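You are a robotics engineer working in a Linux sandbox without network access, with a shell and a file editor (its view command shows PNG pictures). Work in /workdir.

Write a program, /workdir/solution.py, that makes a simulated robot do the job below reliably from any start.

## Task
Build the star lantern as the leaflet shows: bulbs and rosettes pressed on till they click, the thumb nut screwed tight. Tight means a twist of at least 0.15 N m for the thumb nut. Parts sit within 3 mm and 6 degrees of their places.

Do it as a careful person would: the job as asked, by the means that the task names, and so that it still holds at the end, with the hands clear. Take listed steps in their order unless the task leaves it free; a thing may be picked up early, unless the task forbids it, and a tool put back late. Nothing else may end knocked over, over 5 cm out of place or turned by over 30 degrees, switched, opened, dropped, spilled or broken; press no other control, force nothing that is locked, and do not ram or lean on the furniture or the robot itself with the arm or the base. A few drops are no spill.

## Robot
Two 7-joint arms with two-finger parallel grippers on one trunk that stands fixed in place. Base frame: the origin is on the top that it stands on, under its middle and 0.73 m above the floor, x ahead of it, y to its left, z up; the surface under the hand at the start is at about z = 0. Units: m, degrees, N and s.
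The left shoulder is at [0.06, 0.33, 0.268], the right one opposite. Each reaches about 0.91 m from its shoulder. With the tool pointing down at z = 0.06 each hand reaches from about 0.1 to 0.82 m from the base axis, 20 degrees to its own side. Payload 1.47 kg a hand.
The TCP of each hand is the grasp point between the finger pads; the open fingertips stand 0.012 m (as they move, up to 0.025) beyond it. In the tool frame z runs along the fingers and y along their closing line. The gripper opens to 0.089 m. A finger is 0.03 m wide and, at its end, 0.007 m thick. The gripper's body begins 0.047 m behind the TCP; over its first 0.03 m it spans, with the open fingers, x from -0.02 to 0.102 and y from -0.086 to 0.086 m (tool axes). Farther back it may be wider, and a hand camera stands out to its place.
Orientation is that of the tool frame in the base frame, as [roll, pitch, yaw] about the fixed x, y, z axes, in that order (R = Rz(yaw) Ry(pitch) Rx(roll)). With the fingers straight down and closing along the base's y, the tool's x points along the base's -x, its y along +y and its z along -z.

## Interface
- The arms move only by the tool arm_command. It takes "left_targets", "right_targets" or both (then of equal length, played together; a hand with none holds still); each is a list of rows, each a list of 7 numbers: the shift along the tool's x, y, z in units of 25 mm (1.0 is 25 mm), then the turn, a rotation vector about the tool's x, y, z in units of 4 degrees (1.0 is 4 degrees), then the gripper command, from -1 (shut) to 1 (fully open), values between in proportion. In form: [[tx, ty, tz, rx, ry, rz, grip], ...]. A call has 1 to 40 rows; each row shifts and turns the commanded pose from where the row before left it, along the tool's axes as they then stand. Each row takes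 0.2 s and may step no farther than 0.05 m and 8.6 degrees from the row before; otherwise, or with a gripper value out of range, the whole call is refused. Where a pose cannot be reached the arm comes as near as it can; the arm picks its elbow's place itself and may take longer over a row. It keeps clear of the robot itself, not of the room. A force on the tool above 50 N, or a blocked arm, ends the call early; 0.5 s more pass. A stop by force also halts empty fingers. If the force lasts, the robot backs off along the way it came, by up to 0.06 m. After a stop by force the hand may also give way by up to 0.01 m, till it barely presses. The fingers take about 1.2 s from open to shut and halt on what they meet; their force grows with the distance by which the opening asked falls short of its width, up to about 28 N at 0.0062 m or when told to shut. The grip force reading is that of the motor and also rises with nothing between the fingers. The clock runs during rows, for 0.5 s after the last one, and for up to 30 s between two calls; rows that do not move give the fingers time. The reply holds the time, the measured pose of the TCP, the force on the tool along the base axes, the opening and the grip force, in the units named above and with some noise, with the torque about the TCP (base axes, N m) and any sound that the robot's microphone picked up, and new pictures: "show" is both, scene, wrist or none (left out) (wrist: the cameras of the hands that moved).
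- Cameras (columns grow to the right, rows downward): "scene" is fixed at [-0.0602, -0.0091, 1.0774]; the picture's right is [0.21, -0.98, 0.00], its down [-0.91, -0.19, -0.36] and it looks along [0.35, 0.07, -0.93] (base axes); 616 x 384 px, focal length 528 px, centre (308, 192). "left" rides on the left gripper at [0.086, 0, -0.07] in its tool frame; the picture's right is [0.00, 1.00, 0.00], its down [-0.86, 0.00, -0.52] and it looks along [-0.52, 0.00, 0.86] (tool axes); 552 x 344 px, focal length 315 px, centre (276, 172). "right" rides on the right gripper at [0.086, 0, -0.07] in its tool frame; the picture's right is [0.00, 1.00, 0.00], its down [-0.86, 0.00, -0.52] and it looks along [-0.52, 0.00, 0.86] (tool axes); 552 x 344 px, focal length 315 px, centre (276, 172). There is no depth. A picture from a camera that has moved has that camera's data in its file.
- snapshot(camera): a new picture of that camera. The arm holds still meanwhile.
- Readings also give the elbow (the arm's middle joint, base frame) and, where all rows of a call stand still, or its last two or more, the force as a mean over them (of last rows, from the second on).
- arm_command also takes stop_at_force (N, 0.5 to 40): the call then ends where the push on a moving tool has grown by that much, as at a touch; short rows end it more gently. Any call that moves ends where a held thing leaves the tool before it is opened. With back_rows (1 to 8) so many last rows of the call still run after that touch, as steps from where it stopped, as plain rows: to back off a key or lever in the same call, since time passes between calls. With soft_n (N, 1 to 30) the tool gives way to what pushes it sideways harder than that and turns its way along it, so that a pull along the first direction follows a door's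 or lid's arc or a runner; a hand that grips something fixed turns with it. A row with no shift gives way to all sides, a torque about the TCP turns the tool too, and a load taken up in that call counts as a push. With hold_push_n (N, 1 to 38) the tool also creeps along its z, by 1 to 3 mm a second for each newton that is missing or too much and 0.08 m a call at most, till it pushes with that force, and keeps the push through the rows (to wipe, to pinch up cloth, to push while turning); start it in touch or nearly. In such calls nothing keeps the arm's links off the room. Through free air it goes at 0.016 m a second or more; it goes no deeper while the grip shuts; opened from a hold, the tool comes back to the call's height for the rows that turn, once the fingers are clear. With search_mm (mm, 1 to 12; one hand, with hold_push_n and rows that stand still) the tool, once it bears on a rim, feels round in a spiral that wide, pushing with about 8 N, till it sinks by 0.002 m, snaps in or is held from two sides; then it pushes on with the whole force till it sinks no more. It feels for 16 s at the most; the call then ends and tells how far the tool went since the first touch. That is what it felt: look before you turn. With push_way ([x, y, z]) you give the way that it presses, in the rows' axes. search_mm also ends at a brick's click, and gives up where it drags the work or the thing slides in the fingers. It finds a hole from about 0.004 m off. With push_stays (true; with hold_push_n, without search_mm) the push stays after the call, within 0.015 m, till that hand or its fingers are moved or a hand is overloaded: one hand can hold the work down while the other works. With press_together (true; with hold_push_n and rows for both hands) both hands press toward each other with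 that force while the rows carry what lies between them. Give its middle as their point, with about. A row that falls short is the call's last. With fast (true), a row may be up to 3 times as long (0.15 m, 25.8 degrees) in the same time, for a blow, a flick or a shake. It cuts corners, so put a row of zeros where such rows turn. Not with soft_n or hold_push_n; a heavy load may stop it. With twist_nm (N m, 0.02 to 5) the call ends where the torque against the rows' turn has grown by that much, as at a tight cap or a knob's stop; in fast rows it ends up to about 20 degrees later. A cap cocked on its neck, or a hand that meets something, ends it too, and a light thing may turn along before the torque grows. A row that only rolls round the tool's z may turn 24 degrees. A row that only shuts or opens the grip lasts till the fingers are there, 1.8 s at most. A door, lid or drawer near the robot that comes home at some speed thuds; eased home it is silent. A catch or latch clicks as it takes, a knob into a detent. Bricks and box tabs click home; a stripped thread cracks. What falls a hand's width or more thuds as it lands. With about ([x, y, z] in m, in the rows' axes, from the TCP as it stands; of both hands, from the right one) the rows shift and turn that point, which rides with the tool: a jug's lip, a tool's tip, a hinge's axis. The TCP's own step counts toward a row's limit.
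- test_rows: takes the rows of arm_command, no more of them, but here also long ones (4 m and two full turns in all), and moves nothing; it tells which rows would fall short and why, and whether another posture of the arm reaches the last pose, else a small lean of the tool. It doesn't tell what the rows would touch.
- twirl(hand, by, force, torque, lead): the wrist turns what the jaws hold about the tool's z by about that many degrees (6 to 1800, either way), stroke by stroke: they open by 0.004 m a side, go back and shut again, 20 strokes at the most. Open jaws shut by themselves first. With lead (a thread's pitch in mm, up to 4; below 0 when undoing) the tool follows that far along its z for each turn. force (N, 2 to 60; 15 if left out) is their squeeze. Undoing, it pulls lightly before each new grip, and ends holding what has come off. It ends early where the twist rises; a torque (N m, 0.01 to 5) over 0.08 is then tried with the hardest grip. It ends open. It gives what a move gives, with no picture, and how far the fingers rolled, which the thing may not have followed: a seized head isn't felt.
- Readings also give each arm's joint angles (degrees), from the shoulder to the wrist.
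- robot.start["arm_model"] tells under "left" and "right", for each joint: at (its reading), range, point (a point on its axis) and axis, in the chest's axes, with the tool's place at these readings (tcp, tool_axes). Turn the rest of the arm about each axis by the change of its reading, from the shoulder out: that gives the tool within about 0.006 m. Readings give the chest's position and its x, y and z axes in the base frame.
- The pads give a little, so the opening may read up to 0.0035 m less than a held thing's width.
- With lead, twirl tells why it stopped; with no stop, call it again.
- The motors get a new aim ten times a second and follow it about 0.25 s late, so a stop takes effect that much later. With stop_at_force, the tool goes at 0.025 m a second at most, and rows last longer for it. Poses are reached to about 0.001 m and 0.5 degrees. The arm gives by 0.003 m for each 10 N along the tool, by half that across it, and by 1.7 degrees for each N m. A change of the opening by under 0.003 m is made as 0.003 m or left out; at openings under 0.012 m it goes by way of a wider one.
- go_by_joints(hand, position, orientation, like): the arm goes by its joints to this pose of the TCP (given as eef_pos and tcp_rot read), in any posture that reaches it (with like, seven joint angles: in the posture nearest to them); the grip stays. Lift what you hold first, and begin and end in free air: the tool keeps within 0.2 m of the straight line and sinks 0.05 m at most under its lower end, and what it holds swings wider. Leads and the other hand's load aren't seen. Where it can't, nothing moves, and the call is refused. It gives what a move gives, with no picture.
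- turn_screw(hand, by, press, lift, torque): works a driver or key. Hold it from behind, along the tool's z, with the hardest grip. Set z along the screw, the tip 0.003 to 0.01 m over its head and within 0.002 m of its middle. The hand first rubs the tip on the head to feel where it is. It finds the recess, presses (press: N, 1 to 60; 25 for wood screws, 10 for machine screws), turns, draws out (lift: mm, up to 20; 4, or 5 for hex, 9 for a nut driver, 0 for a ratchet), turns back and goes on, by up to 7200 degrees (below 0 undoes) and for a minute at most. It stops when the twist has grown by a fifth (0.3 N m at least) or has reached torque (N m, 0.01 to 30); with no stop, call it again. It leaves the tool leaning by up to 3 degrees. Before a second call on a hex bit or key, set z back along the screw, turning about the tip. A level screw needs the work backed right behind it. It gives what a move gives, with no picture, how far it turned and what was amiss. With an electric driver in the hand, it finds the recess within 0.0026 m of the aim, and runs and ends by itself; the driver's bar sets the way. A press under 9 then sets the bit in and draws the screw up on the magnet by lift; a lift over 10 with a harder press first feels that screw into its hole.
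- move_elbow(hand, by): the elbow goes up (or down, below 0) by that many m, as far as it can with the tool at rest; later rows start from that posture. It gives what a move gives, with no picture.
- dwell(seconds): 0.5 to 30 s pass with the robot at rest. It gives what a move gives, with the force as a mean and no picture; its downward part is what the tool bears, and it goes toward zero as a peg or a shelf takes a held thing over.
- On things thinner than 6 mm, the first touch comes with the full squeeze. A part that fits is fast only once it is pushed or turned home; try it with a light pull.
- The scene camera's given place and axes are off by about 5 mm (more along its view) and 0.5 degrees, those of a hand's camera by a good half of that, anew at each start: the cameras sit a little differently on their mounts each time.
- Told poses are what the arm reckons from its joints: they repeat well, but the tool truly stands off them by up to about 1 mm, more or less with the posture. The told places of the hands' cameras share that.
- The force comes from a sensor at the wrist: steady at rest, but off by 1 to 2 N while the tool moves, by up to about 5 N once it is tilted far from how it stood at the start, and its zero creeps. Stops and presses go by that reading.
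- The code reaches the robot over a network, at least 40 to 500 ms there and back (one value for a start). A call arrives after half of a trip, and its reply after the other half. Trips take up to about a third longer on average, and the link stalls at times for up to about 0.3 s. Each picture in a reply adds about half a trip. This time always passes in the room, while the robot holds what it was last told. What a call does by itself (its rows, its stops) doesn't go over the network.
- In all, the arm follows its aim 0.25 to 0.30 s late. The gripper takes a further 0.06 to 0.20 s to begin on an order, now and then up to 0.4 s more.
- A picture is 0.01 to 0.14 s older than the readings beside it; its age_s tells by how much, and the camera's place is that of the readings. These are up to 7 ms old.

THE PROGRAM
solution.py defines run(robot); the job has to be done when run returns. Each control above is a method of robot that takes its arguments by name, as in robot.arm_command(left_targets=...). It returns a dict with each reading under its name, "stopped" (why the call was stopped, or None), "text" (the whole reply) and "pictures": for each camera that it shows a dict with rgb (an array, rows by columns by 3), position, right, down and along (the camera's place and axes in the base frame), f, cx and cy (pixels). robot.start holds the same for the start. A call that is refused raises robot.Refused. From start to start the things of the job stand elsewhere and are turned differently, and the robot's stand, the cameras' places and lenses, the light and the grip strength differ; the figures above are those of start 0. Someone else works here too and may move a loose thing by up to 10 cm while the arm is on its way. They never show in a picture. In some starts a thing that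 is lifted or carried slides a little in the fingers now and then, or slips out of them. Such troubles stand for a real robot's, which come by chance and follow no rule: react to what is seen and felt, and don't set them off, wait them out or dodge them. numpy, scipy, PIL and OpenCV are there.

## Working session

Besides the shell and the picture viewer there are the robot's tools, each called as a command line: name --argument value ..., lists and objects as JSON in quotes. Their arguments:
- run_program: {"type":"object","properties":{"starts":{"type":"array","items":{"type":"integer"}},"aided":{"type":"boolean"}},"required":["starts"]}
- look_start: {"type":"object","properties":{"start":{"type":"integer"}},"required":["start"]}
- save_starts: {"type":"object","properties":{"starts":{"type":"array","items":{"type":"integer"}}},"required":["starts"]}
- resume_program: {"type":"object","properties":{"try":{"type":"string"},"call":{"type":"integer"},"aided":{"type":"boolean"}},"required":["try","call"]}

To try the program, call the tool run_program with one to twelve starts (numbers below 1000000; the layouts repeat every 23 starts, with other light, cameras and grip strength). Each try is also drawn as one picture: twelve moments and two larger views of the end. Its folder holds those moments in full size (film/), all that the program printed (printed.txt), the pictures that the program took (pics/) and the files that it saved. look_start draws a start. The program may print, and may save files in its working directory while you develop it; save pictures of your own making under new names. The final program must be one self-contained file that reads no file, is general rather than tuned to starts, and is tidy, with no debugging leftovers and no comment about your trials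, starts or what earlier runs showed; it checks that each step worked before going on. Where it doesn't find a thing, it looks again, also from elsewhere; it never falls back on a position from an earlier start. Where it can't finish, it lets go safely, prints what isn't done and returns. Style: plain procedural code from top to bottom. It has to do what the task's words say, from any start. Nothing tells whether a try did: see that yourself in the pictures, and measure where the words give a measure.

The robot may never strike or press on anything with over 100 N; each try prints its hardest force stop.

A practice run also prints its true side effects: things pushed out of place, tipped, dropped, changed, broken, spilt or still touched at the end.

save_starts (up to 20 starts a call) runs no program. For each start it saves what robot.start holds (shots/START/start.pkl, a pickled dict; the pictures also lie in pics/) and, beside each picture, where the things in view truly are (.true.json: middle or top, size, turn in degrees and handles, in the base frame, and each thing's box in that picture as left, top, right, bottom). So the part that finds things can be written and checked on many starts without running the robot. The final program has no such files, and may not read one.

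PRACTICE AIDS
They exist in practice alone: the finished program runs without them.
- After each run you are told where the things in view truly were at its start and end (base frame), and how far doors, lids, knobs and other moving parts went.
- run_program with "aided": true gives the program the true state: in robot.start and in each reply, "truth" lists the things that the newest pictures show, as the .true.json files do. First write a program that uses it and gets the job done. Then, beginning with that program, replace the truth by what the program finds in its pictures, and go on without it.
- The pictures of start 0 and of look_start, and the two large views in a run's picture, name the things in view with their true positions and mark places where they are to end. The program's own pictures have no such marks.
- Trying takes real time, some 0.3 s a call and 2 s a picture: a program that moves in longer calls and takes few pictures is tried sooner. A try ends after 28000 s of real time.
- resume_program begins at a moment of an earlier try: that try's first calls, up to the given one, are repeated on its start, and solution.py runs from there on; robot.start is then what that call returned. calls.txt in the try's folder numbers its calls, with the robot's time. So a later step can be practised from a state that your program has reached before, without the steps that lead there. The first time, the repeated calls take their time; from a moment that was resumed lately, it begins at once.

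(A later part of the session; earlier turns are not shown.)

```bash
cd /workdir && head -c 29000 src/4_job.py
```

```text
# ---------------------------------------------------------------- keeping track of the table

def look(hand):
    return make_view(hand, send(hand, np.zeros((1, 6)), show='wrist'))


def viewpoint(hand, place, heading, tilt, cost=0):
    """A plan that puts the hand's camera at this place."""
    R = pointing(heading, tilt)
    return dict(hand=hand, opening=0.014, cost=cost, poses=[(np.array(place) - R @ CAMERA_AT, R)])


def look_at(spot, hands=SIDE, distance=0.3, heading=None, tilt=15):
    """A picture of a spot, from near the wished side if one is given. None if no hand gets there."""
    plans = []
    for hand in hands:
        for side in range(0, 360, 15):
            for lean in (tilt, tilt - 15, tilt + 15):
                sight = pointing(side, lean) @ [-0.36, 0, 0.93]
                cost = abs(lean - tilt) / 30 + (0 if heading is None else abs(wrap(side - heading)) / 40)
                plans.append(viewpoint(hand, spot - distance * sight, side, lean, cost))
    plan = begin(plans)
    return plan and look(plan['hand'])


def forget(part):
    SCENE['loose'] = [other for other in SCENE['loose'] if other is not part]


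def notice(view):
    """Updates the list of loose parts: each sighting raises a part's credit, each empty place lowers it."""
    found, others = find_parts(view)
    found = [part for part in found if apart(part['pose'], SCENE['frame']) < 0.6]
    table = open_table(view)
    for part in SCENE['loose']:
        twins = [new for new in found if new['kind'] == part['kind'] and apart(new['pose'], part['pose']) < 0.02]
        if twins:
            twin = min(twins, key=lambda new: apart(new['pose'], part['pose']))
            found = [new for new in found if new is not twin]
            part.update(pose=twin['pose'], credit=min(part['credit'] + twin['score'], 2), seen=view)
        elif sample(table, project(view, placed(part['pose'], 1.3 * shape(part['kind'])))).min() > 0.99:
            part['credit'] -= 0.4
    SCENE['loose'] = [part for part in SCENE['loose'] if part['credit'] > 0]
    SCENE['loose'] += [dict(kind=new['kind'], pose=new['pose'], credit=new['score'], seen=view, failed=[])
                       for new in found if new['sure']]
    known = [part['pose'] for part in SCENE['loose']]
    others += [old for old in SCENE['others'] if sample(table, project(view, np.array([[*old[:2], 0.01]])))[0] < 0.99]
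    SCENE['others'] = [thing for thing in others if apart(thing, SCENE['frame']) > FRAME_RADIUS + 0.02
                       and all(apart(thing, pose) > 0.035 for pose in known)]


def look_again(part, hands):
    """Takes a wider look round a loose part's place, and forgets the part if it is not there."""
    view = look_at(part['pose'][:3], hands, 0.36, tilt=25)
    if view:
        notice(view)
        if part['seen'] is not view:
            forget(part)


def loose(kind):
    return [part for part in SCENE['loose'] if part['kind'] == kind]


def free_seats(kind):
    return [number for number in range(KINDS[kind]['count']) if (kind, number) not in SCENE['filled']]


def survey_views(shift=0):
    """Pictures from high above that together cover the table; `shift` varies their places."""
    views = []
    for hand, side in SIDE.items():
        for x, y, heading, tilt in ((0.36, 0.44, 25, 20), (0.52, 0.29, 0, 31), (0.42, 0.04, -20, 31), (0.22, 0.07, -30, 22)):
            place = np.array([x - 0.04 * shift, side * (y + 0.07 * shift), 0.5])
            if begin([viewpoint(hand, place, side * (heading + 50 * shift) + turn, tilt, abs(turn) / 20) for turn in (0, 20, -20)]):
                views.append(look(hand))
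    return views


def calibrate(hand):
    """Finds how the hand's camera really sits and at what height it sees the table, from pictures of the frame from all round."""
    frame = SCENE['frame']
    outward = bearing(frame[:3] - ARM[hand]['points'][0])
    views = [look_at(frame[:3], [hand], distance, outward + turn, tilt) for turn, tilt, distance in
             ((135, 20, 0.3), (70, 0, 0.23), (0, 22, 0.29), (-70, 0, 0.29), (-135, 5, 0.23))]
    views = [view for view in views if view]
    if len(views) < 3:
        raise RuntimeError('the %s hand cannot see the frame from enough sides' % hand)
    pose, share = fit(views, 'frame', frame, np.array([0.01, 0.01, 0.002, 3, 0, 0]), camera_doubt=np.repeat([0.003, 0.4], 3))
    if share < 0.8:
        raise RuntimeError('the %s camera cannot be calibrated' % hand)
    ARM[hand]['table height'], SCENE['frame'] = pose[2], pose * [1, 1, 0, 1, 1, 1]


def get_bearings():
    """Finds the frame, the leaflet and the loose parts."""
    for hand in SIDE:
        rise(hand, 0.38)
    views = []
    for shift in (0, 1, -1):
        views += survey_views(shift)
        SCENE['frame'] = find_frame(views)
        SCENE['leaflet'] = None if SCENE['frame'] is None else find_leaflet(views)
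        if SCENE['leaflet'] is not None:
            break
    else:
        raise RuntimeError('the frame and its leaflet are not to be seen')
    for hand in reversed(SIDE):
        calibrate(hand)
    leaflet = find_leaflet(views)
    SCENE['leaflet'] = SCENE['leaflet'] if leaflet is None else leaflet
    for view in views:
        notice(view)
    SCENE['area'] += [SCENE['leaflet'][:2]] + [part['pose'][:2] for part in SCENE['loose'] if part['credit'] > 0.8]


def track_frame(view):
    """Refreshes the frame's pose from a close picture. False if it is not where it was."""
    turn = 2 if view['place'][2] > 0.18 else 0.03  # from lower down, too little of it is seen to judge its turn
    pose, share = fit([view], 'frame', SCENE['frame'], np.array([0.004, 0.004, 0.0002, turn, 0, 0]))
    if share > 0.5:
        SCENE['frame'] = pose
    return share > 0.5


def refind_frame(hands):
    """Finds the frame again after it has been moved."""
    old = SCENE['frame']
    for heading in (None, 0, 120, -120):
        view = look_at(old[:3], hands, 0.42, heading, 25)
        pose = view and find_frame([view])
        if pose is not None:
            pose[3] = old[3] + wrap(5 * (pose[3] - old[3])) / 5
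            SCENE['frame'] = pose
            notice(view)
            return
    raise RuntimeError('the frame is not to be found')


# ---------------------------------------------------------------- choosing how to hold and where to put

def has_direction(kind, pose):
    return kind == 'star point' or lying(pose)


def approach(p, R):
    """The poses that lead to a grip: along the fingers to near it, then more steeply down."""
    near = p + 0.027 * np.r_[-R[:2, 2], 1]
    far = near - R[:, 2] * max(TRAVEL_HEIGHT - near[2], 0.02) / max(-R[2, 2], 0.4)
    return [(far, R), (near, R), (p, R)]


def grasp_plan(hand, kind, pose, heading, tilt, cost=0):
    """A plan to grip a resting part. Where the part has a direction, `heading` counts from that."""
    spec, own = KINDS[kind], has_direction(kind, pose)
    width = spec['width'] if not own or heading % 180 == 0 else BULB_LENGTH if kind == 'bulb' else FIN_LENGTH
    cost += own * (heading % 90 > 0) * (1 + abs(wrap(4 * heading)) / 30)
    side, tip = heading + own * pose[3], tip_length(width)
    if lying(pose) and heading == tilt == 0:  # the socket juts out beside the pads, so that the bulb can be stood on it
        R = pointing(side, -4)
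        p = pose[:3] - R @ [-0.018, 0, tip - 0.0034]
    else:  # the more the fingers lean, the nearer to their lower corner they hold the part
        R, lower = pointing(side, tilt), -np.sign(tilt) * FINGER_WIDTH / 2
        under = placed(pose, BULB_LENGTH / 2 * UP) - 0.005 * UP if lying(pose) else pose[:3] + spec['hold'] * UP
        corner = under + lower * np.interp(abs(tilt), [0, 20, 35, 62], [1, 0.3, 0.05, -0.1]) * toward(side)
        p = corner - R @ [lower, 0, tip]
    return dict(hand=hand, width=width, opening=width + TAKING_PLAY, cost=cost, heading=heading, tilt=tilt, pose=pose, poses=approach(p, R))


def seat_plans(hand, kind, numbers, heading, at):
    """Plans that take a part, held at `at` in the tool's axes, to these seats."""
    plans = []
    for number in numbers:
        seat = seat_pose(kind, number)
        for side in [heading] if kind == 'star point' else range(0, 360, 9):
            R = pointing(seat[3] + side)
            p = seat[:3] - R @ at
            cost = 2 * SCENE['missed'].count((kind, number, side // 90))
            plans.append(dict(hand=hand, opening=KINDS[kind]['width'] + LEAVING_PLAY, cost=cost, number=number, side=side,
                              heading=heading, poses=[(np.r_[p[:2], TRAVEL_HEIGHT], R), (p, R)]))
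    return plans


def direct_holds(kind, pose):
    """The hands and headings with which an upright grip gets the part on with the job."""
    if lying(pose):
        return [(hand, 0) for hand in SIDE]
    at = (KINDS[kind]['hold'] + tip_length(KINDS[kind]['width'])) * UP
    headings = (0, 180) if kind == 'star point' else (0,)
    plans = ranked([plan for hand in SIDE for heading in headings for plan in seat_plans(hand, kind, free_seats(kind), heading, at)])
    turns = (0,) if kind == 'star point' else range(0, 360, 15)
    return sorted({(plan['hand'], plan['heading'] + turn) for plan in plans for turn in turns})


def free_spots(kind):
    """Bare places of the table among the kit's things, well spread, the roomiest first."""
    x, y = np.mgrid[0.12:0.6:0.015, -0.4:0.41:0.015]
    spots = np.stack([x.ravel(), y.ravel(), 0 * x.ravel()], 1)
    standing = np.vstack([posts(), [*SCENE['frame'][:2], FRAME_RADIUS, 0], [*placed(SCENE['frame'], [0.121, 0, 0])[:2], 0.012, 0]])
    room = (np.linalg.norm(spots[:, None, :2] - standing[:, :2], axis=2) - standing[:, 2]).min(1)
    room = np.minimum(room, (SCENE['leaflet'][:3] - spots) @ toward(SCENE['leaflet'][3]))
    area = hull(SCENE['area'])
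    size, chosen = np.linalg.norm(shape(kind)[:, :2], axis=1).max(), []
    for i in np.argsort(-room):
        inside = cv2.pointPolygonTest(area, tuple(spots[i, :2]), True) > 0.01
        if inside and room[i] > max(0.03, size + 0.005) and all(apart(spots[i], spot) > 0.04 for spot in chosen):
            chosen.append(spots[i])
    return chosen[:16]


def resting_tilts(kind, at, axes, width):
    """The tool's tilts for setting down a part that is held so, their costs, and the TCP's heights as it touches; best first.

    Upright is best, and on its side next. The fingers' corners must not touch first.
    """
    tilts = np.r_[-35:61:5, 62, 68]
    ups = toward(tilts)[:, [1, 2, 0]] * [1, 1, -1]
    points = (np.vstack(pieces(kind)) @ axes.T + at) @ ups.T
    corners = np.array([(x * FINGER_WIDTH / 2, 0, tip_length(width)) for x in (1, -1)]) @ ups.T
    lean = np.degrees(np.arccos(np.clip(ups @ axes[:, 2], -1, 1)))
    rights_itself = 29 if kind == 'bulb' else 35
    costs = np.minimum(lean, rights_itself + np.abs(lean - 90) + 360 * (points.mean(0) - points.min(0))) / 12
    costs += np.abs(tilts) / 300 + 10 * (corners.min(0) < points.min(0) + 0.0005)
    order = np.argsort(costs)
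    return tilts[order], costs[order], -points.min(0)[order]


def pinches(kind):
    """The ways in which the jaws can close on a part, as (middle, closing line, width, cost) in the part's axes."""
    spec = KINDS[kind]
    if kind == 'star point':
        fin, (x, y) = (spec['top'] - 0.004) * UP, spec['corners'][1]
        ways = [(fin, toward(90), spec['width'], 0), (fin, toward(0), FIN_LENGTH, 0), ([x, 0, 0.005], toward(90), 2 * y, 0)]
        ways += [([x, side * (y - 0.004), spec['body'] / 2], UP, spec['body'], 0) for side in (1, -1)]
    else:
        heights = [(max(0.007, spec['body'] / 2), 0), (0.003, 2), (spec['body'] - 0.002, 2)]
        ways = [(height * UP, toward(angle), spec['width'], cost) for angle in range(0, 180, 15) for height, cost in heights]
        ways += [(BULB_LENGTH / 2 * UP, UP, BULB_LENGTH, 0)] * (kind == 'bulb')
    return [(middle, sign * line, width, cost) for middle, line, width, cost in ways for sign in (1, -1)]


def stray_plans(kind, pose, tried):
    """Plans to grip a part in any pose, on the table or on the frame. Tool axes that were `tried` cost more."""
    axes, plans = turned(*pose[3:]), []
    solids = [ConvexHull(piece).equations for piece in pieces(kind) if np.ptp(piece[:, 2]) > 0]
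    on_pad = np.array([(x, 0, -depth) for x in np.linspace(-0.012, 0.012, 9) for depth in (0.001, 0.003, 0.006)])
    looseness = 0.004 / np.minimum(-on_pad[:, 2], FINGER_WIDTH / 2 - np.abs(on_pad[:, 0])) + 10 * np.abs(on_pad[:, 0])
    for middle, line, width, cost in pinches(kind):
        across, opening = axes @ line, width + TAKING_PLAY
        ahead = toward(bearing(across) + 90)
        cost += 3 * abs(across[2]) + 2 * sum(abs(old[:, 1] @ across) > 0.9 for old in tried)
        fingers = np.array([(x, side * y, tip_length(width) - z) for x in np.linspace(-0.5, 0.5, 7) * FINGER_WIDTH for side in (1, -1)
                            for y in np.linspace(width / 2 + 0.002, opening / 2 + 0.007, 3) for z in (0, 0.005, 0.015)])
        for tilt in (0, 20, -20, 35, -35, 45, 60, 68) if abs(across[2]) < 0.75 else ():
            R = np.column_stack([ahead, across, np.cross(ahead, across)]) @ turned(0, tilt)
            tcps = placed(pose, middle) - (on_pad + tip_length(width) * UP) @ R.T
            points = tcps[:, None] + fingers @ R.T
            rooms = [((points - pose[:3]) @ axes @ solid[:, :3].T + solid[:, 3]).max(2).min(1) for solid in solids]
            rooms += [(points[..., 2] - ground(points)).min(1), room_to_bases(tcps, R[None])]
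            choices = [(resting_tilts(kind, (pose[:3] - tcps[i]) @ R, R.T @ axes, width)[1][0] * (1 if kind == 'bulb' else 3)
                        + looseness[i] + base_cost(rooms[-1][i]), i) for i in np.flatnonzero(np.min(rooms, 0) > -0.0002)]
            if choices:
                ease, i = min(choices)
                plans += [dict(hand=hand, width=width, opening=opening, cost=cost + ease + abs(tilt) / 60, pose=pose,
                               poses=approach(tcps[i], R)) for hand in SIDE]
    return plans


# ---------------------------------------------------------------- taking parts up and setting them down

def pick(part):
    """Looks at a loose part closely, grips it and lifts it. Returns the hand that holds it, or None."""
    kind, planned = part['kind'], part['pose']
    direct = direct_holds(kind, planned)
    plan = begin([grasp_plan(hand, kind, planned, heading, tilt, abs(tilt) / 20 + 2 * part['failed'].count((hand, heading // 45, tilt))
                             + (0 if tilt == 0 and (hand, heading) in direct else 2.5))
                  for hand in SIDE for heading in range(0, 360, 15) for tilt in (0, 20, -20, 35, -35, 50, 62)
                  if tilt or kind != 'star point' or heading % 90 == 0], part)
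    if plan is None:
        part['failed'] += [None, None]
        look_again(part, SIDE)
        return None
    hand, heading, tilt = plan['hand'], plan['heading'], plan['tilt']
    part['failed'].append((hand, heading // 45, tilt))
    views, doubt = [look(hand)], np.array([0.005, 0.005, 0.0002, 15, 0, 0])
    notice(views[0])
    pose, share = fit(views, kind, part['pose'], doubt, reach=5)
    if part['seen'] is not views[0] and share < 0.7:
        look_again(part, [hand])
        return None
    part['pose'] = pose
    plan = grasp_plan(hand, kind, pose, heading, tilt)
    if lying(pose) != lying(planned) or not ranked([plan], part):
        return None
    way_back = plan['poses'][1::-1]
    if glide(hand, *plan['poses'][1]):
        views.append(look(hand))
        pose, share = fit(views, kind, pose, doubt, reach=5)
        if share > 0.35 and grip(hand, kind, grasp_plan(hand, kind, pose, heading, tilt)):
            forget(part)
    for p, R in way_back:
        glide(hand, p, R, step=0.015)
    return hand if holding(hand) else None


def grip(hand, kind, plan):
    """Goes down the last stretch and shuts the jaws. True if they hold the part."""
    p, R = plan['poses'][-1]
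    glide(hand, p, R, step=0.004, stop_at_force=4)
    if np.linalg.norm(tool_pose(hand)[0] - p) > 0.004:
        return False
    if LINK['reply']['stopped']:
        glide(hand, tool_pose(hand)[0] + (tip_length(plan['width']) - tip_length(plan['opening']) + 0.0005) * UP)
    width = set_opening(hand, 0)
    if not KINDS[kind]['width'] - 0.003 < width < plan['width'] + 0.003:
        set_opening(hand, plan['opening'])
        return False
    (p, R), pose = tool_pose(hand), plan['pose']
    at = (pose[:3] - p) @ R
    at[1] = (pose[:3] - plan['poses'][-1][0]) @ plan['poses'][-1][1][:, 1]  # the jaws have centred it
    ARM[hand]['load'] = dict(plan, kind=kind, width=width, at=at, axes=R.T @ turned(*pose[3:]))
    return True


def let_go(hand, play=LEAVING_PLAY):
    set_opening(hand, ARM[hand]['load']['width'] + play)
    ARM[hand]['load'] = None


def holding(hand):
    """Whether the part is still between the jaws. If it has gone, they open, and the place is noted."""
    load = ARM[hand]['load']
    if load and LINK['reply'][hand + '_width'] < KINDS[load['kind']]['width'] - 0.004:
        print('A %s has slipped out of the %s hand.' % (load['kind'], hand))
        SCENE['lost'] = tool_pose(hand)[0] * [1, 1, 0]
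        let_go(hand)
    return ARM[hand]['load'] is not None


def set_down(hand):
    """Sets the held part on the table, as upright as the grip allows, where a better grip can take it on."""
    load = ARM[hand]['load']
    kind = load['kind']
    tilts, costs, heights = resting_tilts(kind, load['at'], load['axes'], load['width'])
    axes = pointing(0, tilts[0]) @ load['axes']
    upright = axes[2, 2] > 0.85
    rest = np.array([0, 0, 0, bearing(axes[:, 1]) - 90, 0, 0] if upright else [0, 0, KINDS[kind]['width'] / 2, bearing(axes[:, 2]), 90, 0])
    own, direct = has_direction(kind, rest), direct_holds(kind, rest)
    for _ in range(3):
        places = [(*spot, side, 0, 0) for spot in free_spots(kind) for side in range(0, 360, 30)]
        onward = ranked([dict(grasp_plan(taker, kind, rest + place, heading, 0), place=place)
                         for place in places for taker, heading in direct if own or heading == place[3]])
        ease = {plan['place'][:3 + own]: plan['cost'] + 0.3 * (plan['hand'] != hand) for plan in reversed(onward)}
        plans = []
        for place in places:
            for i in np.flatnonzero(costs[:2] < costs[0] + 1):
                R = pointing(place[3], tilts[i])
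                p = np.r_[(place[:3] - R @ load['at'])[:2], heights[i]]
                plans.append(dict(hand=hand, opening=load['width'] + TAKING_PLAY, place=place, cost=ease.get(place[:3 + own], 8) + costs[i],
                                  poses=[(np.r_[p[:2], max(TRAVEL_HEIGHT, p[2] + 0.085)], R), (p, R)]))
        plan = begin(plans)
        if plan and holding(hand):
            p, R = plan['poses'][-1]
            if glide(hand, p + 0.012 * UP, R, step=0.02):
                glide(hand, p - 0.004 * UP, R, step=0.001, stop_at_force=2)
                let_go(hand, LEAVING_PLAY if upright else TAKING_PLAY)
                if upright or kind == 'bulb':
                    SCENE['loose'].append(dict(kind=kind, pose=rest + plan['place'], credit=3, seen=None, failed=[]))
                else:
                    SCENE['lost'] = np.array(plan['place'][:3])
            elif holding(hand):
                SCENE['others'].append((*plan['place'][:2], 0.03))
            glide(hand, *plan['poses'][0], step=0.015)
        if not holding(hand):
            return
    raise RuntimeError('there is no room to set down a %s' % kind)


# ---------------------------------------------------------------- mounting parts

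def turn_frame():
    """Turns the frame to its firm heading, holding it by the stud and leaning it a little on its rim."""
    for _ in range(3):
        frame, table = SCENE['frame'], SCENE['leaflet'][3]
        turn, height = wrap(5 * (table + FIRM_HEADING - frame[3])) / 5, STUD_TOP / 2 + tip_length(STUD_WIDTH)
        stages = ((TRAVEL_HEIGHT, -turn / 2), (height, -turn / 2), (height + 0.002, -turn / 2), (height + 0.002, turn / 2))
        plan = abs(turn) > 2.5 and begin([
            dict(hand=hand, opening=0.025, cost=0,
                 poses=[(np.r_[frame[:2], z], turned(table + yaw, 0, -1.5) @ pointing(heading)) for z, yaw in stages])
            for hand in SIDE for heading in (0, 180)])
        if not plan:
            return
        hand = plan['hand']
        if track_frame(look(hand)) and glide(hand, *plan['poses'][1], step=0.015):
            if abs(set_opening(hand, 0) - STUD_WIDTH) < 0.003:
                for p, R in plan['poses'][2:]:
                    glide(hand, p, R)
                SCENE['frame'][3] += turn
            set_opening(hand, plan['opening'])
        rise(hand)
        refind_frame([hand])


def hover(hand, kind, numbers, heading, at, gaps):
    """Lines the tool up over one of these seats by sight, coming down in stages. Returns the seat's number, or None, and the side.

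    `at` is where the seat is to end in the tool's axes, and `gaps` are the heights over that at which the stages end.
    """
    laden = holding(hand)
    for _ in range(4):
        plan = begin(seat_plans(hand, kind, numbers, heading, at), (kind, numbers[0]))
        if holding(hand) != laden or plan is None:
            return None, 0
        for gap in gaps:
            if not track_frame(look(hand)):
                break
            seat = seat_pose(kind, plan['number'])
            R = pointing(seat[3] + plan['side'])
            if not glide(hand, seat[:3] + gap * UP - R @ at, R, step=0.012) or holding(hand) != laden:
                SCENE['missed'].append((kind, plan['number'], plan['side'] // 90))
                return None, 0
        else:
            return plan['number'], plan['side']
        rise(hand)
        refind_frame([hand])
    return None, 0


def short_of_seat(hand, number):
    return load_pose(hand)[2] - seat_pose(ARM[hand]['load']['kind'], number)[2]


def feel_into_seat(hand, number):
    """Lowers the held part to just over the bottom of its seat, urging it in if it catches. True if it gets there."""
    kind = ARM[hand]['load']['kind']
    engaged, urge = KINDS[kind]['engaged'], 14 if KINDS[kind]['clicks'] else 9
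    goal = np.r_[ARM[hand]['aim'][0][:2], tool_pose(hand)[0][2] - short_of_seat(hand, number) + engaged - 0.001]
    for _ in range(2):  # a passing touch is no reason to stay short
        glide(hand, goal, step=0.002, stop_at_force=8)
        if not holding(hand) or felt(hand)[2] > 2 or short_of_seat(hand, number) <= engaged:
            break
    if holding(hand) and (felt(hand)[2] > 2 or short_of_seat(hand, number) > engaged):
        for _ in range(3):
            if tool_pose(hand)[0][2] > goal[2] - 0.0005 and felt(hand)[2] < urge - 3:
                push(hand, urge)
        if short_of_seat(hand, number) > engaged and any(miss[0] == kind for miss in SCENE['missed']):
            send(hand, np.zeros((10, 6)), hold_push_n=9, search_mm=3)
            ease_off(hand)
        glide(hand, tool_pose(hand)[0] + 0.001 * UP)
    return holding(hand) and -0.002 < short_of_seat(hand, number) <= engaged


def press(hand, most, clicks):
    """Bears down ever harder, up to `most` newtons, until the count of clicks has risen."""
    lowest = tool_pose(hand)[0][2] - 0.007
    for _ in range(8):
        if LINK['clicks'] == clicks and felt(hand)[2] < most - 3 and tool_pose(hand)[0][2] > lowest:
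            push(hand, min(felt(hand)[2] + 10, most), 0.005)


def press_home(hand, kind, number):
    """Presses on a mounted part with the shut fingertips. True if it clicks."""
    clicks, gap = LINK['clicks'], 0.014
    if hover(hand, kind, [number], 0, (shape(kind)[:, 2].max() + tip_length(0)) * UP, [gap])[0] is not None:
        set_opening(hand, 0)
        top, way = ARM[hand]['aim'][0] - gap * UP, give(hand)
        glide(hand, top + 25 * way)
        glide(hand, top - 12 * way, step=0.008)
        if felt(hand)[2] > 5:
            press(hand, 44, clicks)
        glide(hand, top + 25 * way, step=0.016)
    rise(hand)
    return LINK['clicks'] > clicks


def bear_down(hand, force):
    for _ in range(4):
        if abs(felt(hand)[2] - force) > 1.5:
            push(hand, force)


def nip_up(hand, unloaded):
    """Turns the snug nut on in small steps. Returns the twist that at least three readings reached."""
    twists = [0, 0, 0]
    bear_down(hand, 9)
    while twists[-3] < TWIST_AIMED_AT and len(twists) < 30 and wrist_angle(hand) < 165:
        twists = sorted(twists + [roll(hand, 2.5, 2)[hand + '_moment'][2] - unloaded])
    return twists[-3]


def tighten(hand):
    """Screws the held nut down stroke by stroke, bearing on it so that the frame stays put. True if it gets tight.

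    The fingers can creep down the nut, so a twist counts only while their tips are clear of the disc.
    """
    width, unloaded = ARM[hand]['load']['width'], LINK['reply'][hand + '_moment'][2]
    on_disc, angle = seat_pose('thumb nut', 0)[2] + tip_length(width), 0
    for _ in range(16):
        bear_down(hand, 5)
        before = bearing(tool_pose(hand)[1][:, 0])
        snug = roll(hand, max(120 - wrist_angle(hand), 1), 12, THREAD_PITCH, twist_nm=0.09)['stopped']
        twist = nip_up(hand, unloaded) if snug else 0
        angle += 170 + wrap(before - bearing(tool_pose(hand)[1][:, 0]) - 170)
        tips_clear = tool_pose(hand)[0][2] > on_disc + 0.003
        ease_off(hand)
        if twist > TWIST_ACCEPTED and tips_clear:
            print('The thumb nut is tight: %.2f N m after %.2f turns.' % (twist, angle / 360))
            return True
        set_opening(hand, width + TAKING_PLAY)
        roll(hand, -160 - wrist_angle(hand), 23)
        p, R = ARM[hand]['aim'] = tool_pose(hand)
        glide(hand, np.r_[p[:2], on_disc + 0.009], pointing(bearing(R[:, 0])))
        if abs(set_opening(hand, 0) - width) > 0.003:
            break
    return False


def put_on(hand):
    """Mounts the held part. If it does not find its seat it is set down, to be taken afresh."""
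    load, clicks = ARM[hand]['load'], LINK['clicks']
    kind = load['kind']
    number, side = hover(hand, kind, free_seats(kind), load['heading'], load['at'], KINDS[kind]['entry'] + np.array([0.007, 0.003]))
    seated = number is not None and feel_into_seat(hand, number)
    if seated and kind == 'rosette':
        press(hand, 20, clicks)
        ease_off(hand)
    if seated and LINK['clicks'] == clicks:
        seated = track_frame(look(hand)) and apart(load_pose(hand), seat_pose(kind, number)) < 0.004
    if seated and kind == 'thumb nut':
        seated = tighten(hand)
        if not seated and holding(hand):
            let_go(hand)
            raise RuntimeError('the thumb nut does not get tight')
    if seated:
        let_go(hand)
    rise(hand)
    if seated:
        SCENE['filled'].append((kind, number))
        if not (KINDS[kind]['clicks'] and LINK['clicks'] > clicks) and not secure(hand, kind, number):
            mark_missing(kind, number)
    elif holding(hand):
        SCENE['missed'].append((kind, number, side // 90))
        set_down(hand)


def secure(hand, kind, number):
    """Looks whether a part is on its seat, and presses it home if it has to click. True if all is well."""
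    view = look(hand)
    if track_frame(view) and not shows(view, kind, seat_pose(kind, number)):
        return False
    return not KINDS[kind]['clicks'] or any(press_home(presser, kind, number) for presser in (hand, hand, OTHER[hand]))


def mark_missing(kind, number):
    print('A %s is not fast on its seat.' % kind)
    SCENE['filled'].remove((kind, number))
    SCENE['lost'] = seat_pose(kind, number)[:3]


def inspect(kind):
    """Looks whether all parts of this kind are on their seats."""
    doubtful = range(KINDS[kind]['count'])
    for heading in (None, 90, -90):
        view = look_at(SCENE['frame'][:3], SIDE, 0.26, heading, -5 if kind == 'bulb' else 22)
        if view and track_frame(view):
            doubtful = [number for number in doubtful if not shows(view, kind, seat_pose(kind, number))]
        else:
            refind_frame(SIDE)
        if not doubtful:
            break
    for number in doubtful:
        mark_missing(kind, number)


# ---------------------------------------------------------------- getting fallen parts back

def rescue(kind, spot):
    """Looks at a stray part from all round and brings it to a bare place. False if no such part is at the spot."""
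    tried = []
    for attempt in range(4):
        views = [look_at(np.r_[spot[:2], 0.015], distance=0.24, heading=side + 40 * attempt, tilt=-5) for side in range(0, 360, 90)]
        views = [view for view in views if view]
        spot = locate_stray(views, kind, spot)
        pose, score = (None, 0) if spot is None else match_stray(views, kind, spot)
        if score < (0.5 if kind in ('bulb', 'star point') else 0.7):
            return False
        SCENE['others'] = [thing for thing in SCENE['others'] if apart(thing, spot)
```

```bash
cd /workdir && awk '/^def rescue/{f=1} f' src/4_job.py; cat src/9_debug.py
```

```text
def rescue(kind, spot):
    """Looks at a stray part from all round and brings it to a bare place. False if no such part is at the spot."""
    tried = []
    for attempt in range(4):
        views = [look_at(np.r_[spot[:2], 0.015], distance=0.24, heading=side + 40 * attempt, tilt=-5) for side in range(0, 360, 90)]
        views = [view for view in views if view]
        spot = locate_stray(views, kind, spot)
        pose, score = (None, 0) if spot is None else match_stray(views, kind, spot)
        if score < (0.5 if kind in ('bulb', 'star point') else 0.7):
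            return False
        SCENE['others'] = [thing for thing in SCENE['others'] if apart(thing, spot) > 0.025]
        if kind == 'thumb nut':
            pose = right_way_round(views, pose)
        for number in free_seats(kind):
            if np.linalg.norm((pose - seat_pose(kind, number))[:3]) < 0.0035 and turned(*pose[3:])[2, 2] > 0.95:
                SCENE['filled'].append((kind, number))
                secure(views[-1]['hand'], kind, number)
                return True
        plan = begin(stray_plans(kind, pose, tried))
        if plan is None:
            return False
        hand = plan['hand']
        tried.append(plan['poses'][0][1])
        if glide(hand, *plan['poses'][1], step=0.015):
            grip(hand, kind, plan)
        for p, R in plan['poses'][1::-1]:
            glide(hand, p, R, step=0.015)
        if holding(hand):
            rise(hand, TRAVEL_HEIGHT + 0.04)
            set_down(hand)
            return True
    return False


def search(kind):
    """Finds a missing part: first round the place where it was lost, then over the whole table from ever new places."""
    near, SCENE['lost'] = SCENE['lost'], None
    checked = []
    for shift in (None, 0, 1, -1, 2)[near is None:]:
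        if shift is None:
            views = [look_at(near, distance=0.38, heading=side, tilt=22) for side in (-60, 60)]
        else:
            views, known = survey_views(shift), len(loose(kind))
            for view in views:
                notice(view)
            if len(loose(kind)) > known or len(loose(kind)) >= len(free_seats(kind)):
                return
        spots = [on_plane(view, pixel, 0.015) for view in views if view for pixel in stray_patches(view, kind)]
        origin, reach = (near, 0.25) if shift is None else (SCENE['frame'], 0.6)
        for spot in sorted(spots, key=lambda spot: apart(spot, origin)):
            if apart(spot, origin) < reach and all(apart(spot, old) > 0.03 for old in checked):
                checked.append(spot)
                if rescue(kind, spot):
                    return
    if not loose(kind):
        raise RuntimeError('a %s is not to be found or not to be reached' % kind)


# ---------------------------------------------------------------- the job

def take_next_step(kind):
    """Brings one part of this kind a step nearer to its seat."""
    if kind == 'bulb':
        turn_frame()
    if SCENE['lost'] is not None or not loose(kind):
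        search(kind)
        return
    part = min(loose(kind), key=lambda part: (len(part['failed']), lying(part['pose']), -part['credit']))
    if len(part['failed']) >= 4:
        forget(part)
        SCENE['lost'] = part['pose'][:3]
        return
    hand = pick(part)
    if hand and (lying(ARM[hand]['load']['pose']) or ARM[hand]['load']['tilt']):
        set_down(hand)
    elif hand:
        put_on(hand)


def build():
    get_bearings()
    for kind in KINDS:
        for _ in range(15 + 6 * KINDS[kind]['count']):
            take_next_step(kind)
            if not free_seats(kind):
                inspect(kind)
            if not free_seats(kind):
                break
        else:
            raise RuntimeError('a %s will not go on' % kind)


def withdraw(hand):
    """Puts down whatever the hand still holds and parks the arm."""
    try:
        rise(hand)
        if holding(hand):
            set_down(hand)
    except (RuntimeError, LINK['robot'].Refused):
        glide(hand, ARM[hand]['aim'][0] * [1, 1, 0], step=0.005, stop_at_force=3)
        set_opening(hand, LINK['reply'][hand + '_width'] + LEAVING_PLAY)
        rise(hand)
    travel(hand, parking_posture(hand, 55))


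def run(robot):
    start = robot.start
    LINK.update(robot=robot, reply=start, clicks=0)
    SCENE.update(frame=None, leaflet=None, loose=[], others=[], filled=[], missed=[], lost=None, area=[])
    for hand in SIDE:
        model, chest = start['arm_model'][hand], np.array(start['chest position'])
        ARM[hand] = {'at': np.array(model['at']), 'range': np.array(model['range']), 'points': model['point'] + chest,
                     'axes': np.array(model['axis']), 'tcp': model['tcp'] + chest, 'tool axes': np.array(model['tool_axes']).T,
                     'aim': tool_pose(hand), 'opening': FULL_OPENING, 'camera fix': np.zeros(6), 'table height': 0, 'load': None}
        SCENE['area'].append(ARM[hand]['points'][0, :2])
    try:
        build()
        print('The lantern is built; %d clicks were heard.' % LINK['clicks'])
    except (RuntimeError, robot.Refused) as trouble:
        missing = ['%s (%d)' % (kind, len(free_seats(kind))) for kind in KINDS if free_seats(kind)]
        print('Not finished: %s. Not mounted: %s.' % (trouble, ', '.join(missing)))
    for hand in sorted(SIDE, key=lambda hand: tool_pose(hand)[0][2]):
        withdraw(hand)


# ======== development wrappers
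import pickle as _pk, time as _tm, traceback as _tb, zlib as _zl
np.set_printoptions(precision=1, suppress=True, linewidth=250)
_LIMIT = [2600]; _LOG = []; _N = [0, 0]; _FITS = []
def _log(*a):
    if not _LOG: _LOG.append(open('log.txt', 'w'))
    print('%4d %6.1f' % (_N[0], LINK['reply']['time']), *a, file=_LOG[0], flush=True)
def _mm(p): return np.array(p) * [1e3, 1e3, 1e3, 1, 1, 1][:len(p)]
def _wrap(name, before=None, after=None):
    if name not in globals(): return
    f = globals()[name]
    def g(*a, **k):
        if before: before(*a, **k)
        r = f(*a, **k)
        if after: after(r, *a, **k)
        return r
    globals()[name] = g
class _Spy:
    def __init__(s, r): s.r = r; s.start = r.start; s.Refused = r.Refused
    def __getattr__(s, name):
        def call(**k):
            try: r = getattr(s.r, name)(**k)
            except s.Refused as e:
                _log('    REFUSED', name, k.get('hand'), np.round(k.get('like', 0)), e); raise
            _N[0] += 1
            if r.get('time', 0) > _LIMIT[0]: raise KeyError('too long')
            h = k.get('hand') or ('left' if 'left_targets' in k else 'right')
            if 'time' not in r:
                if 'every row' not in r['text']: _log('    ', name, r['text'])
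                return r
            extra = [l for l in r['text'].split('\n') if not l.startswith(('time', 'left_', 'right_', 'chest', 'left joints', 'right joints'))]
            o = {a: b for a, b in k.items() if 'targets' not in a and a not in ('hand', 'position', 'orientation', 'like')}
            q = np.round(r[h + '_joint angles']).astype(int) if name == 'go_by_joints' else ''
            if name == 'go_by_joints' and np.abs(q - k['like']).max() > 8: q = (q, 'LIKE', np.round(k['like']))
            _log('    .', name[:5], h[0], _mm(r[h + '_eef_pos']), 'F', r[h + '_contact_force'], ('M', r[h + '_moment'][2]) if name == 'twirl' or 'twist_nm' in k else '', 'w', round(1000 * r[h + '_width'], 1), q, o or '', ' | '.join(extra).replace('the force on the tool changed by as much as was asked; the commanded pose now lies on the row\'s line, as far along as the tool got', 'touch'))
            return r
        return call
def _view(v, hand, reply):
    _N[1] += 1; v['id'] = _N[1]
    r = {k: x for k, x in reply.items() if k != 'text'}; r['_st'] = ARM[hand]['load'], list(SCENE['filled']), SCENE['frame']
    with open('views%d.pkl' % (_N[1] // 60), 'ab') as f: _pk.dump((v['id'], hand, _zl.compress(_pk.dumps(r), 1)), f)
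    _log('   view', v['id'], hand)
def _fit(r, views, kind, guess, doubt, *a, **k):
    _log('   fit', kind, [v['id'] for v in views], _mm(r[0]), 'moved', _mm(r[0] - guess), 'share %.2f' % r[1])
    _FITS.append(([v['id'] for v in views], kind, guess.copy(), doubt, r[0].copy(), r[1]))
def _parts(*a, **k): _log('  loose', ' '.join('%s%s(%.0f,%.0f,y%.0f)c%.1f' % (p['kind'][:3], '-' * int(lying(p['pose'])), *_mm(p['pose'])[[0, 1, 3]], p['credit']) for p in SCENE['loose']), 'others', np.round(np.array(SCENE['others']) * 1000).astype(int).tolist())
def _state():
    return dict(ARM=ARM, SCENE={**SCENE, 'loose': [{**p, 'seen': None} for p in SCENE['loose']]})
def _pick(part, *a, **k):
    _log('PICK', part['kind'], _mm(part['pose']))
    with open('states.pkl', 'ab') as f: _pk.dump((_N[0], _state()), f)
_wrap('make_view', after=_view); _wrap('fit', after=_fit)
_wrap('get_bearings', after=lambda r: (_parts(), _log('  frame', _mm(SCENE['frame']), 'leaflet', _mm(SCENE['leaflet']), [_mm(a['camera fix']) for a in ARM.values()])))
_wrap('pick', _pick, lambda r, *a, **k: _log('  picked', r, _mm(ARM[r]['load']['at']) if r and ARM[r]['load'] else 'FAILED') or (r or _parts()))
_wrap('ranked', after=lambda r, plans, *a, **k: _log('   ranked', len(plans), '->', len(r), [(p['hand'][0], round(float(p['cost']), 2), p.get('heading'), p.get('tilt')) for p in r[:1]]))
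for _n in ('stand_up', 'put_on', 'set_down', 'tighten', 'press_home', 'inspect', 'survey_views', 'refind_frame', 'touch_top'):
    _wrap(_n, lambda *a, _n=_n, **k: _log(_n.upper(), *[x for x in a if isinstance(x, (str, int))]), lambda r, *a, _n=_n, **k: _log('  end', _n, '' if _n == 'survey_views' else r))
_wrap('turn_frame', after=lambda r: _log('  heading %.1f' % (wrap(5 * (SCENE['frame'][3] - SCENE['leaflet'][3])) / 5)))
_wrap('short_of_seat', after=lambda r, h, n: _log('   short %.1f' % (1000 * r), _mm(load_pose(h) - seat_pose(ARM[h]['load']['kind'], n))[:2]))
_wrap('roll', after=lambda r, h, *a, **k: _log('      M', r[h + '_moment'], r[h + '_tcp_rot']))
_CNT = []
def _many(*a):
    _CNT.append(1)
    if len(_CNT) > 14: raise KeyError('too many refinds')
_wrap('refind_frame', _many)
def _shows(r, view, kind, pose):
    e = (draw(np.zeros_like(view['free']), *[project(view, placed(pose, piece)) for piece in pieces(kind)], kind == 'bulb') == 1) * view['free']
    _log('   shows', kind, view['id'], r, '%.2f' % (np.sum(e * view[KINDS[kind]['colour']]) / max(e.sum(), 1)), int(e.sum()))
_wrap('shows', after=_shows)
_wrap('match_stray', after=lambda r, vs, k, c: _log('  STRAY', k, [v['id'] for v in vs], _mm(c), _mm(r[0]), 'lean %.0f score %.2f' % (np.degrees(np.arccos(turned(*r[0][3:])[2, 2])), r[1])))
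_wrap('rescue', lambda k, s: _pick(dict(kind='RESCUE', pose=s)), lambda r, *a: _log('  end rescue', r))
_wrap('search', lambda k: _log('SEARCH', k, SCENE['lost']))
_wrap('secure', lambda h, k, n: _log('MOUNTED?', k, n))
_wrap('tighten', lambda *a: _pick(dict(kind='TIGHTEN', pose=np.zeros(6))))
_run = run
def run(robot):
    try: _run(_Spy(robot))
    except Exception: _log(_tb.format_exc()); print(_tb.format_exc().split('\n')[-2][:80])
    _pk.dump((_state(), _FITS), open('end.pkl', 'wb'))
    print('filled', len(SCENE['filled']), 'cpu %.0f' % _tm.process_time())
```

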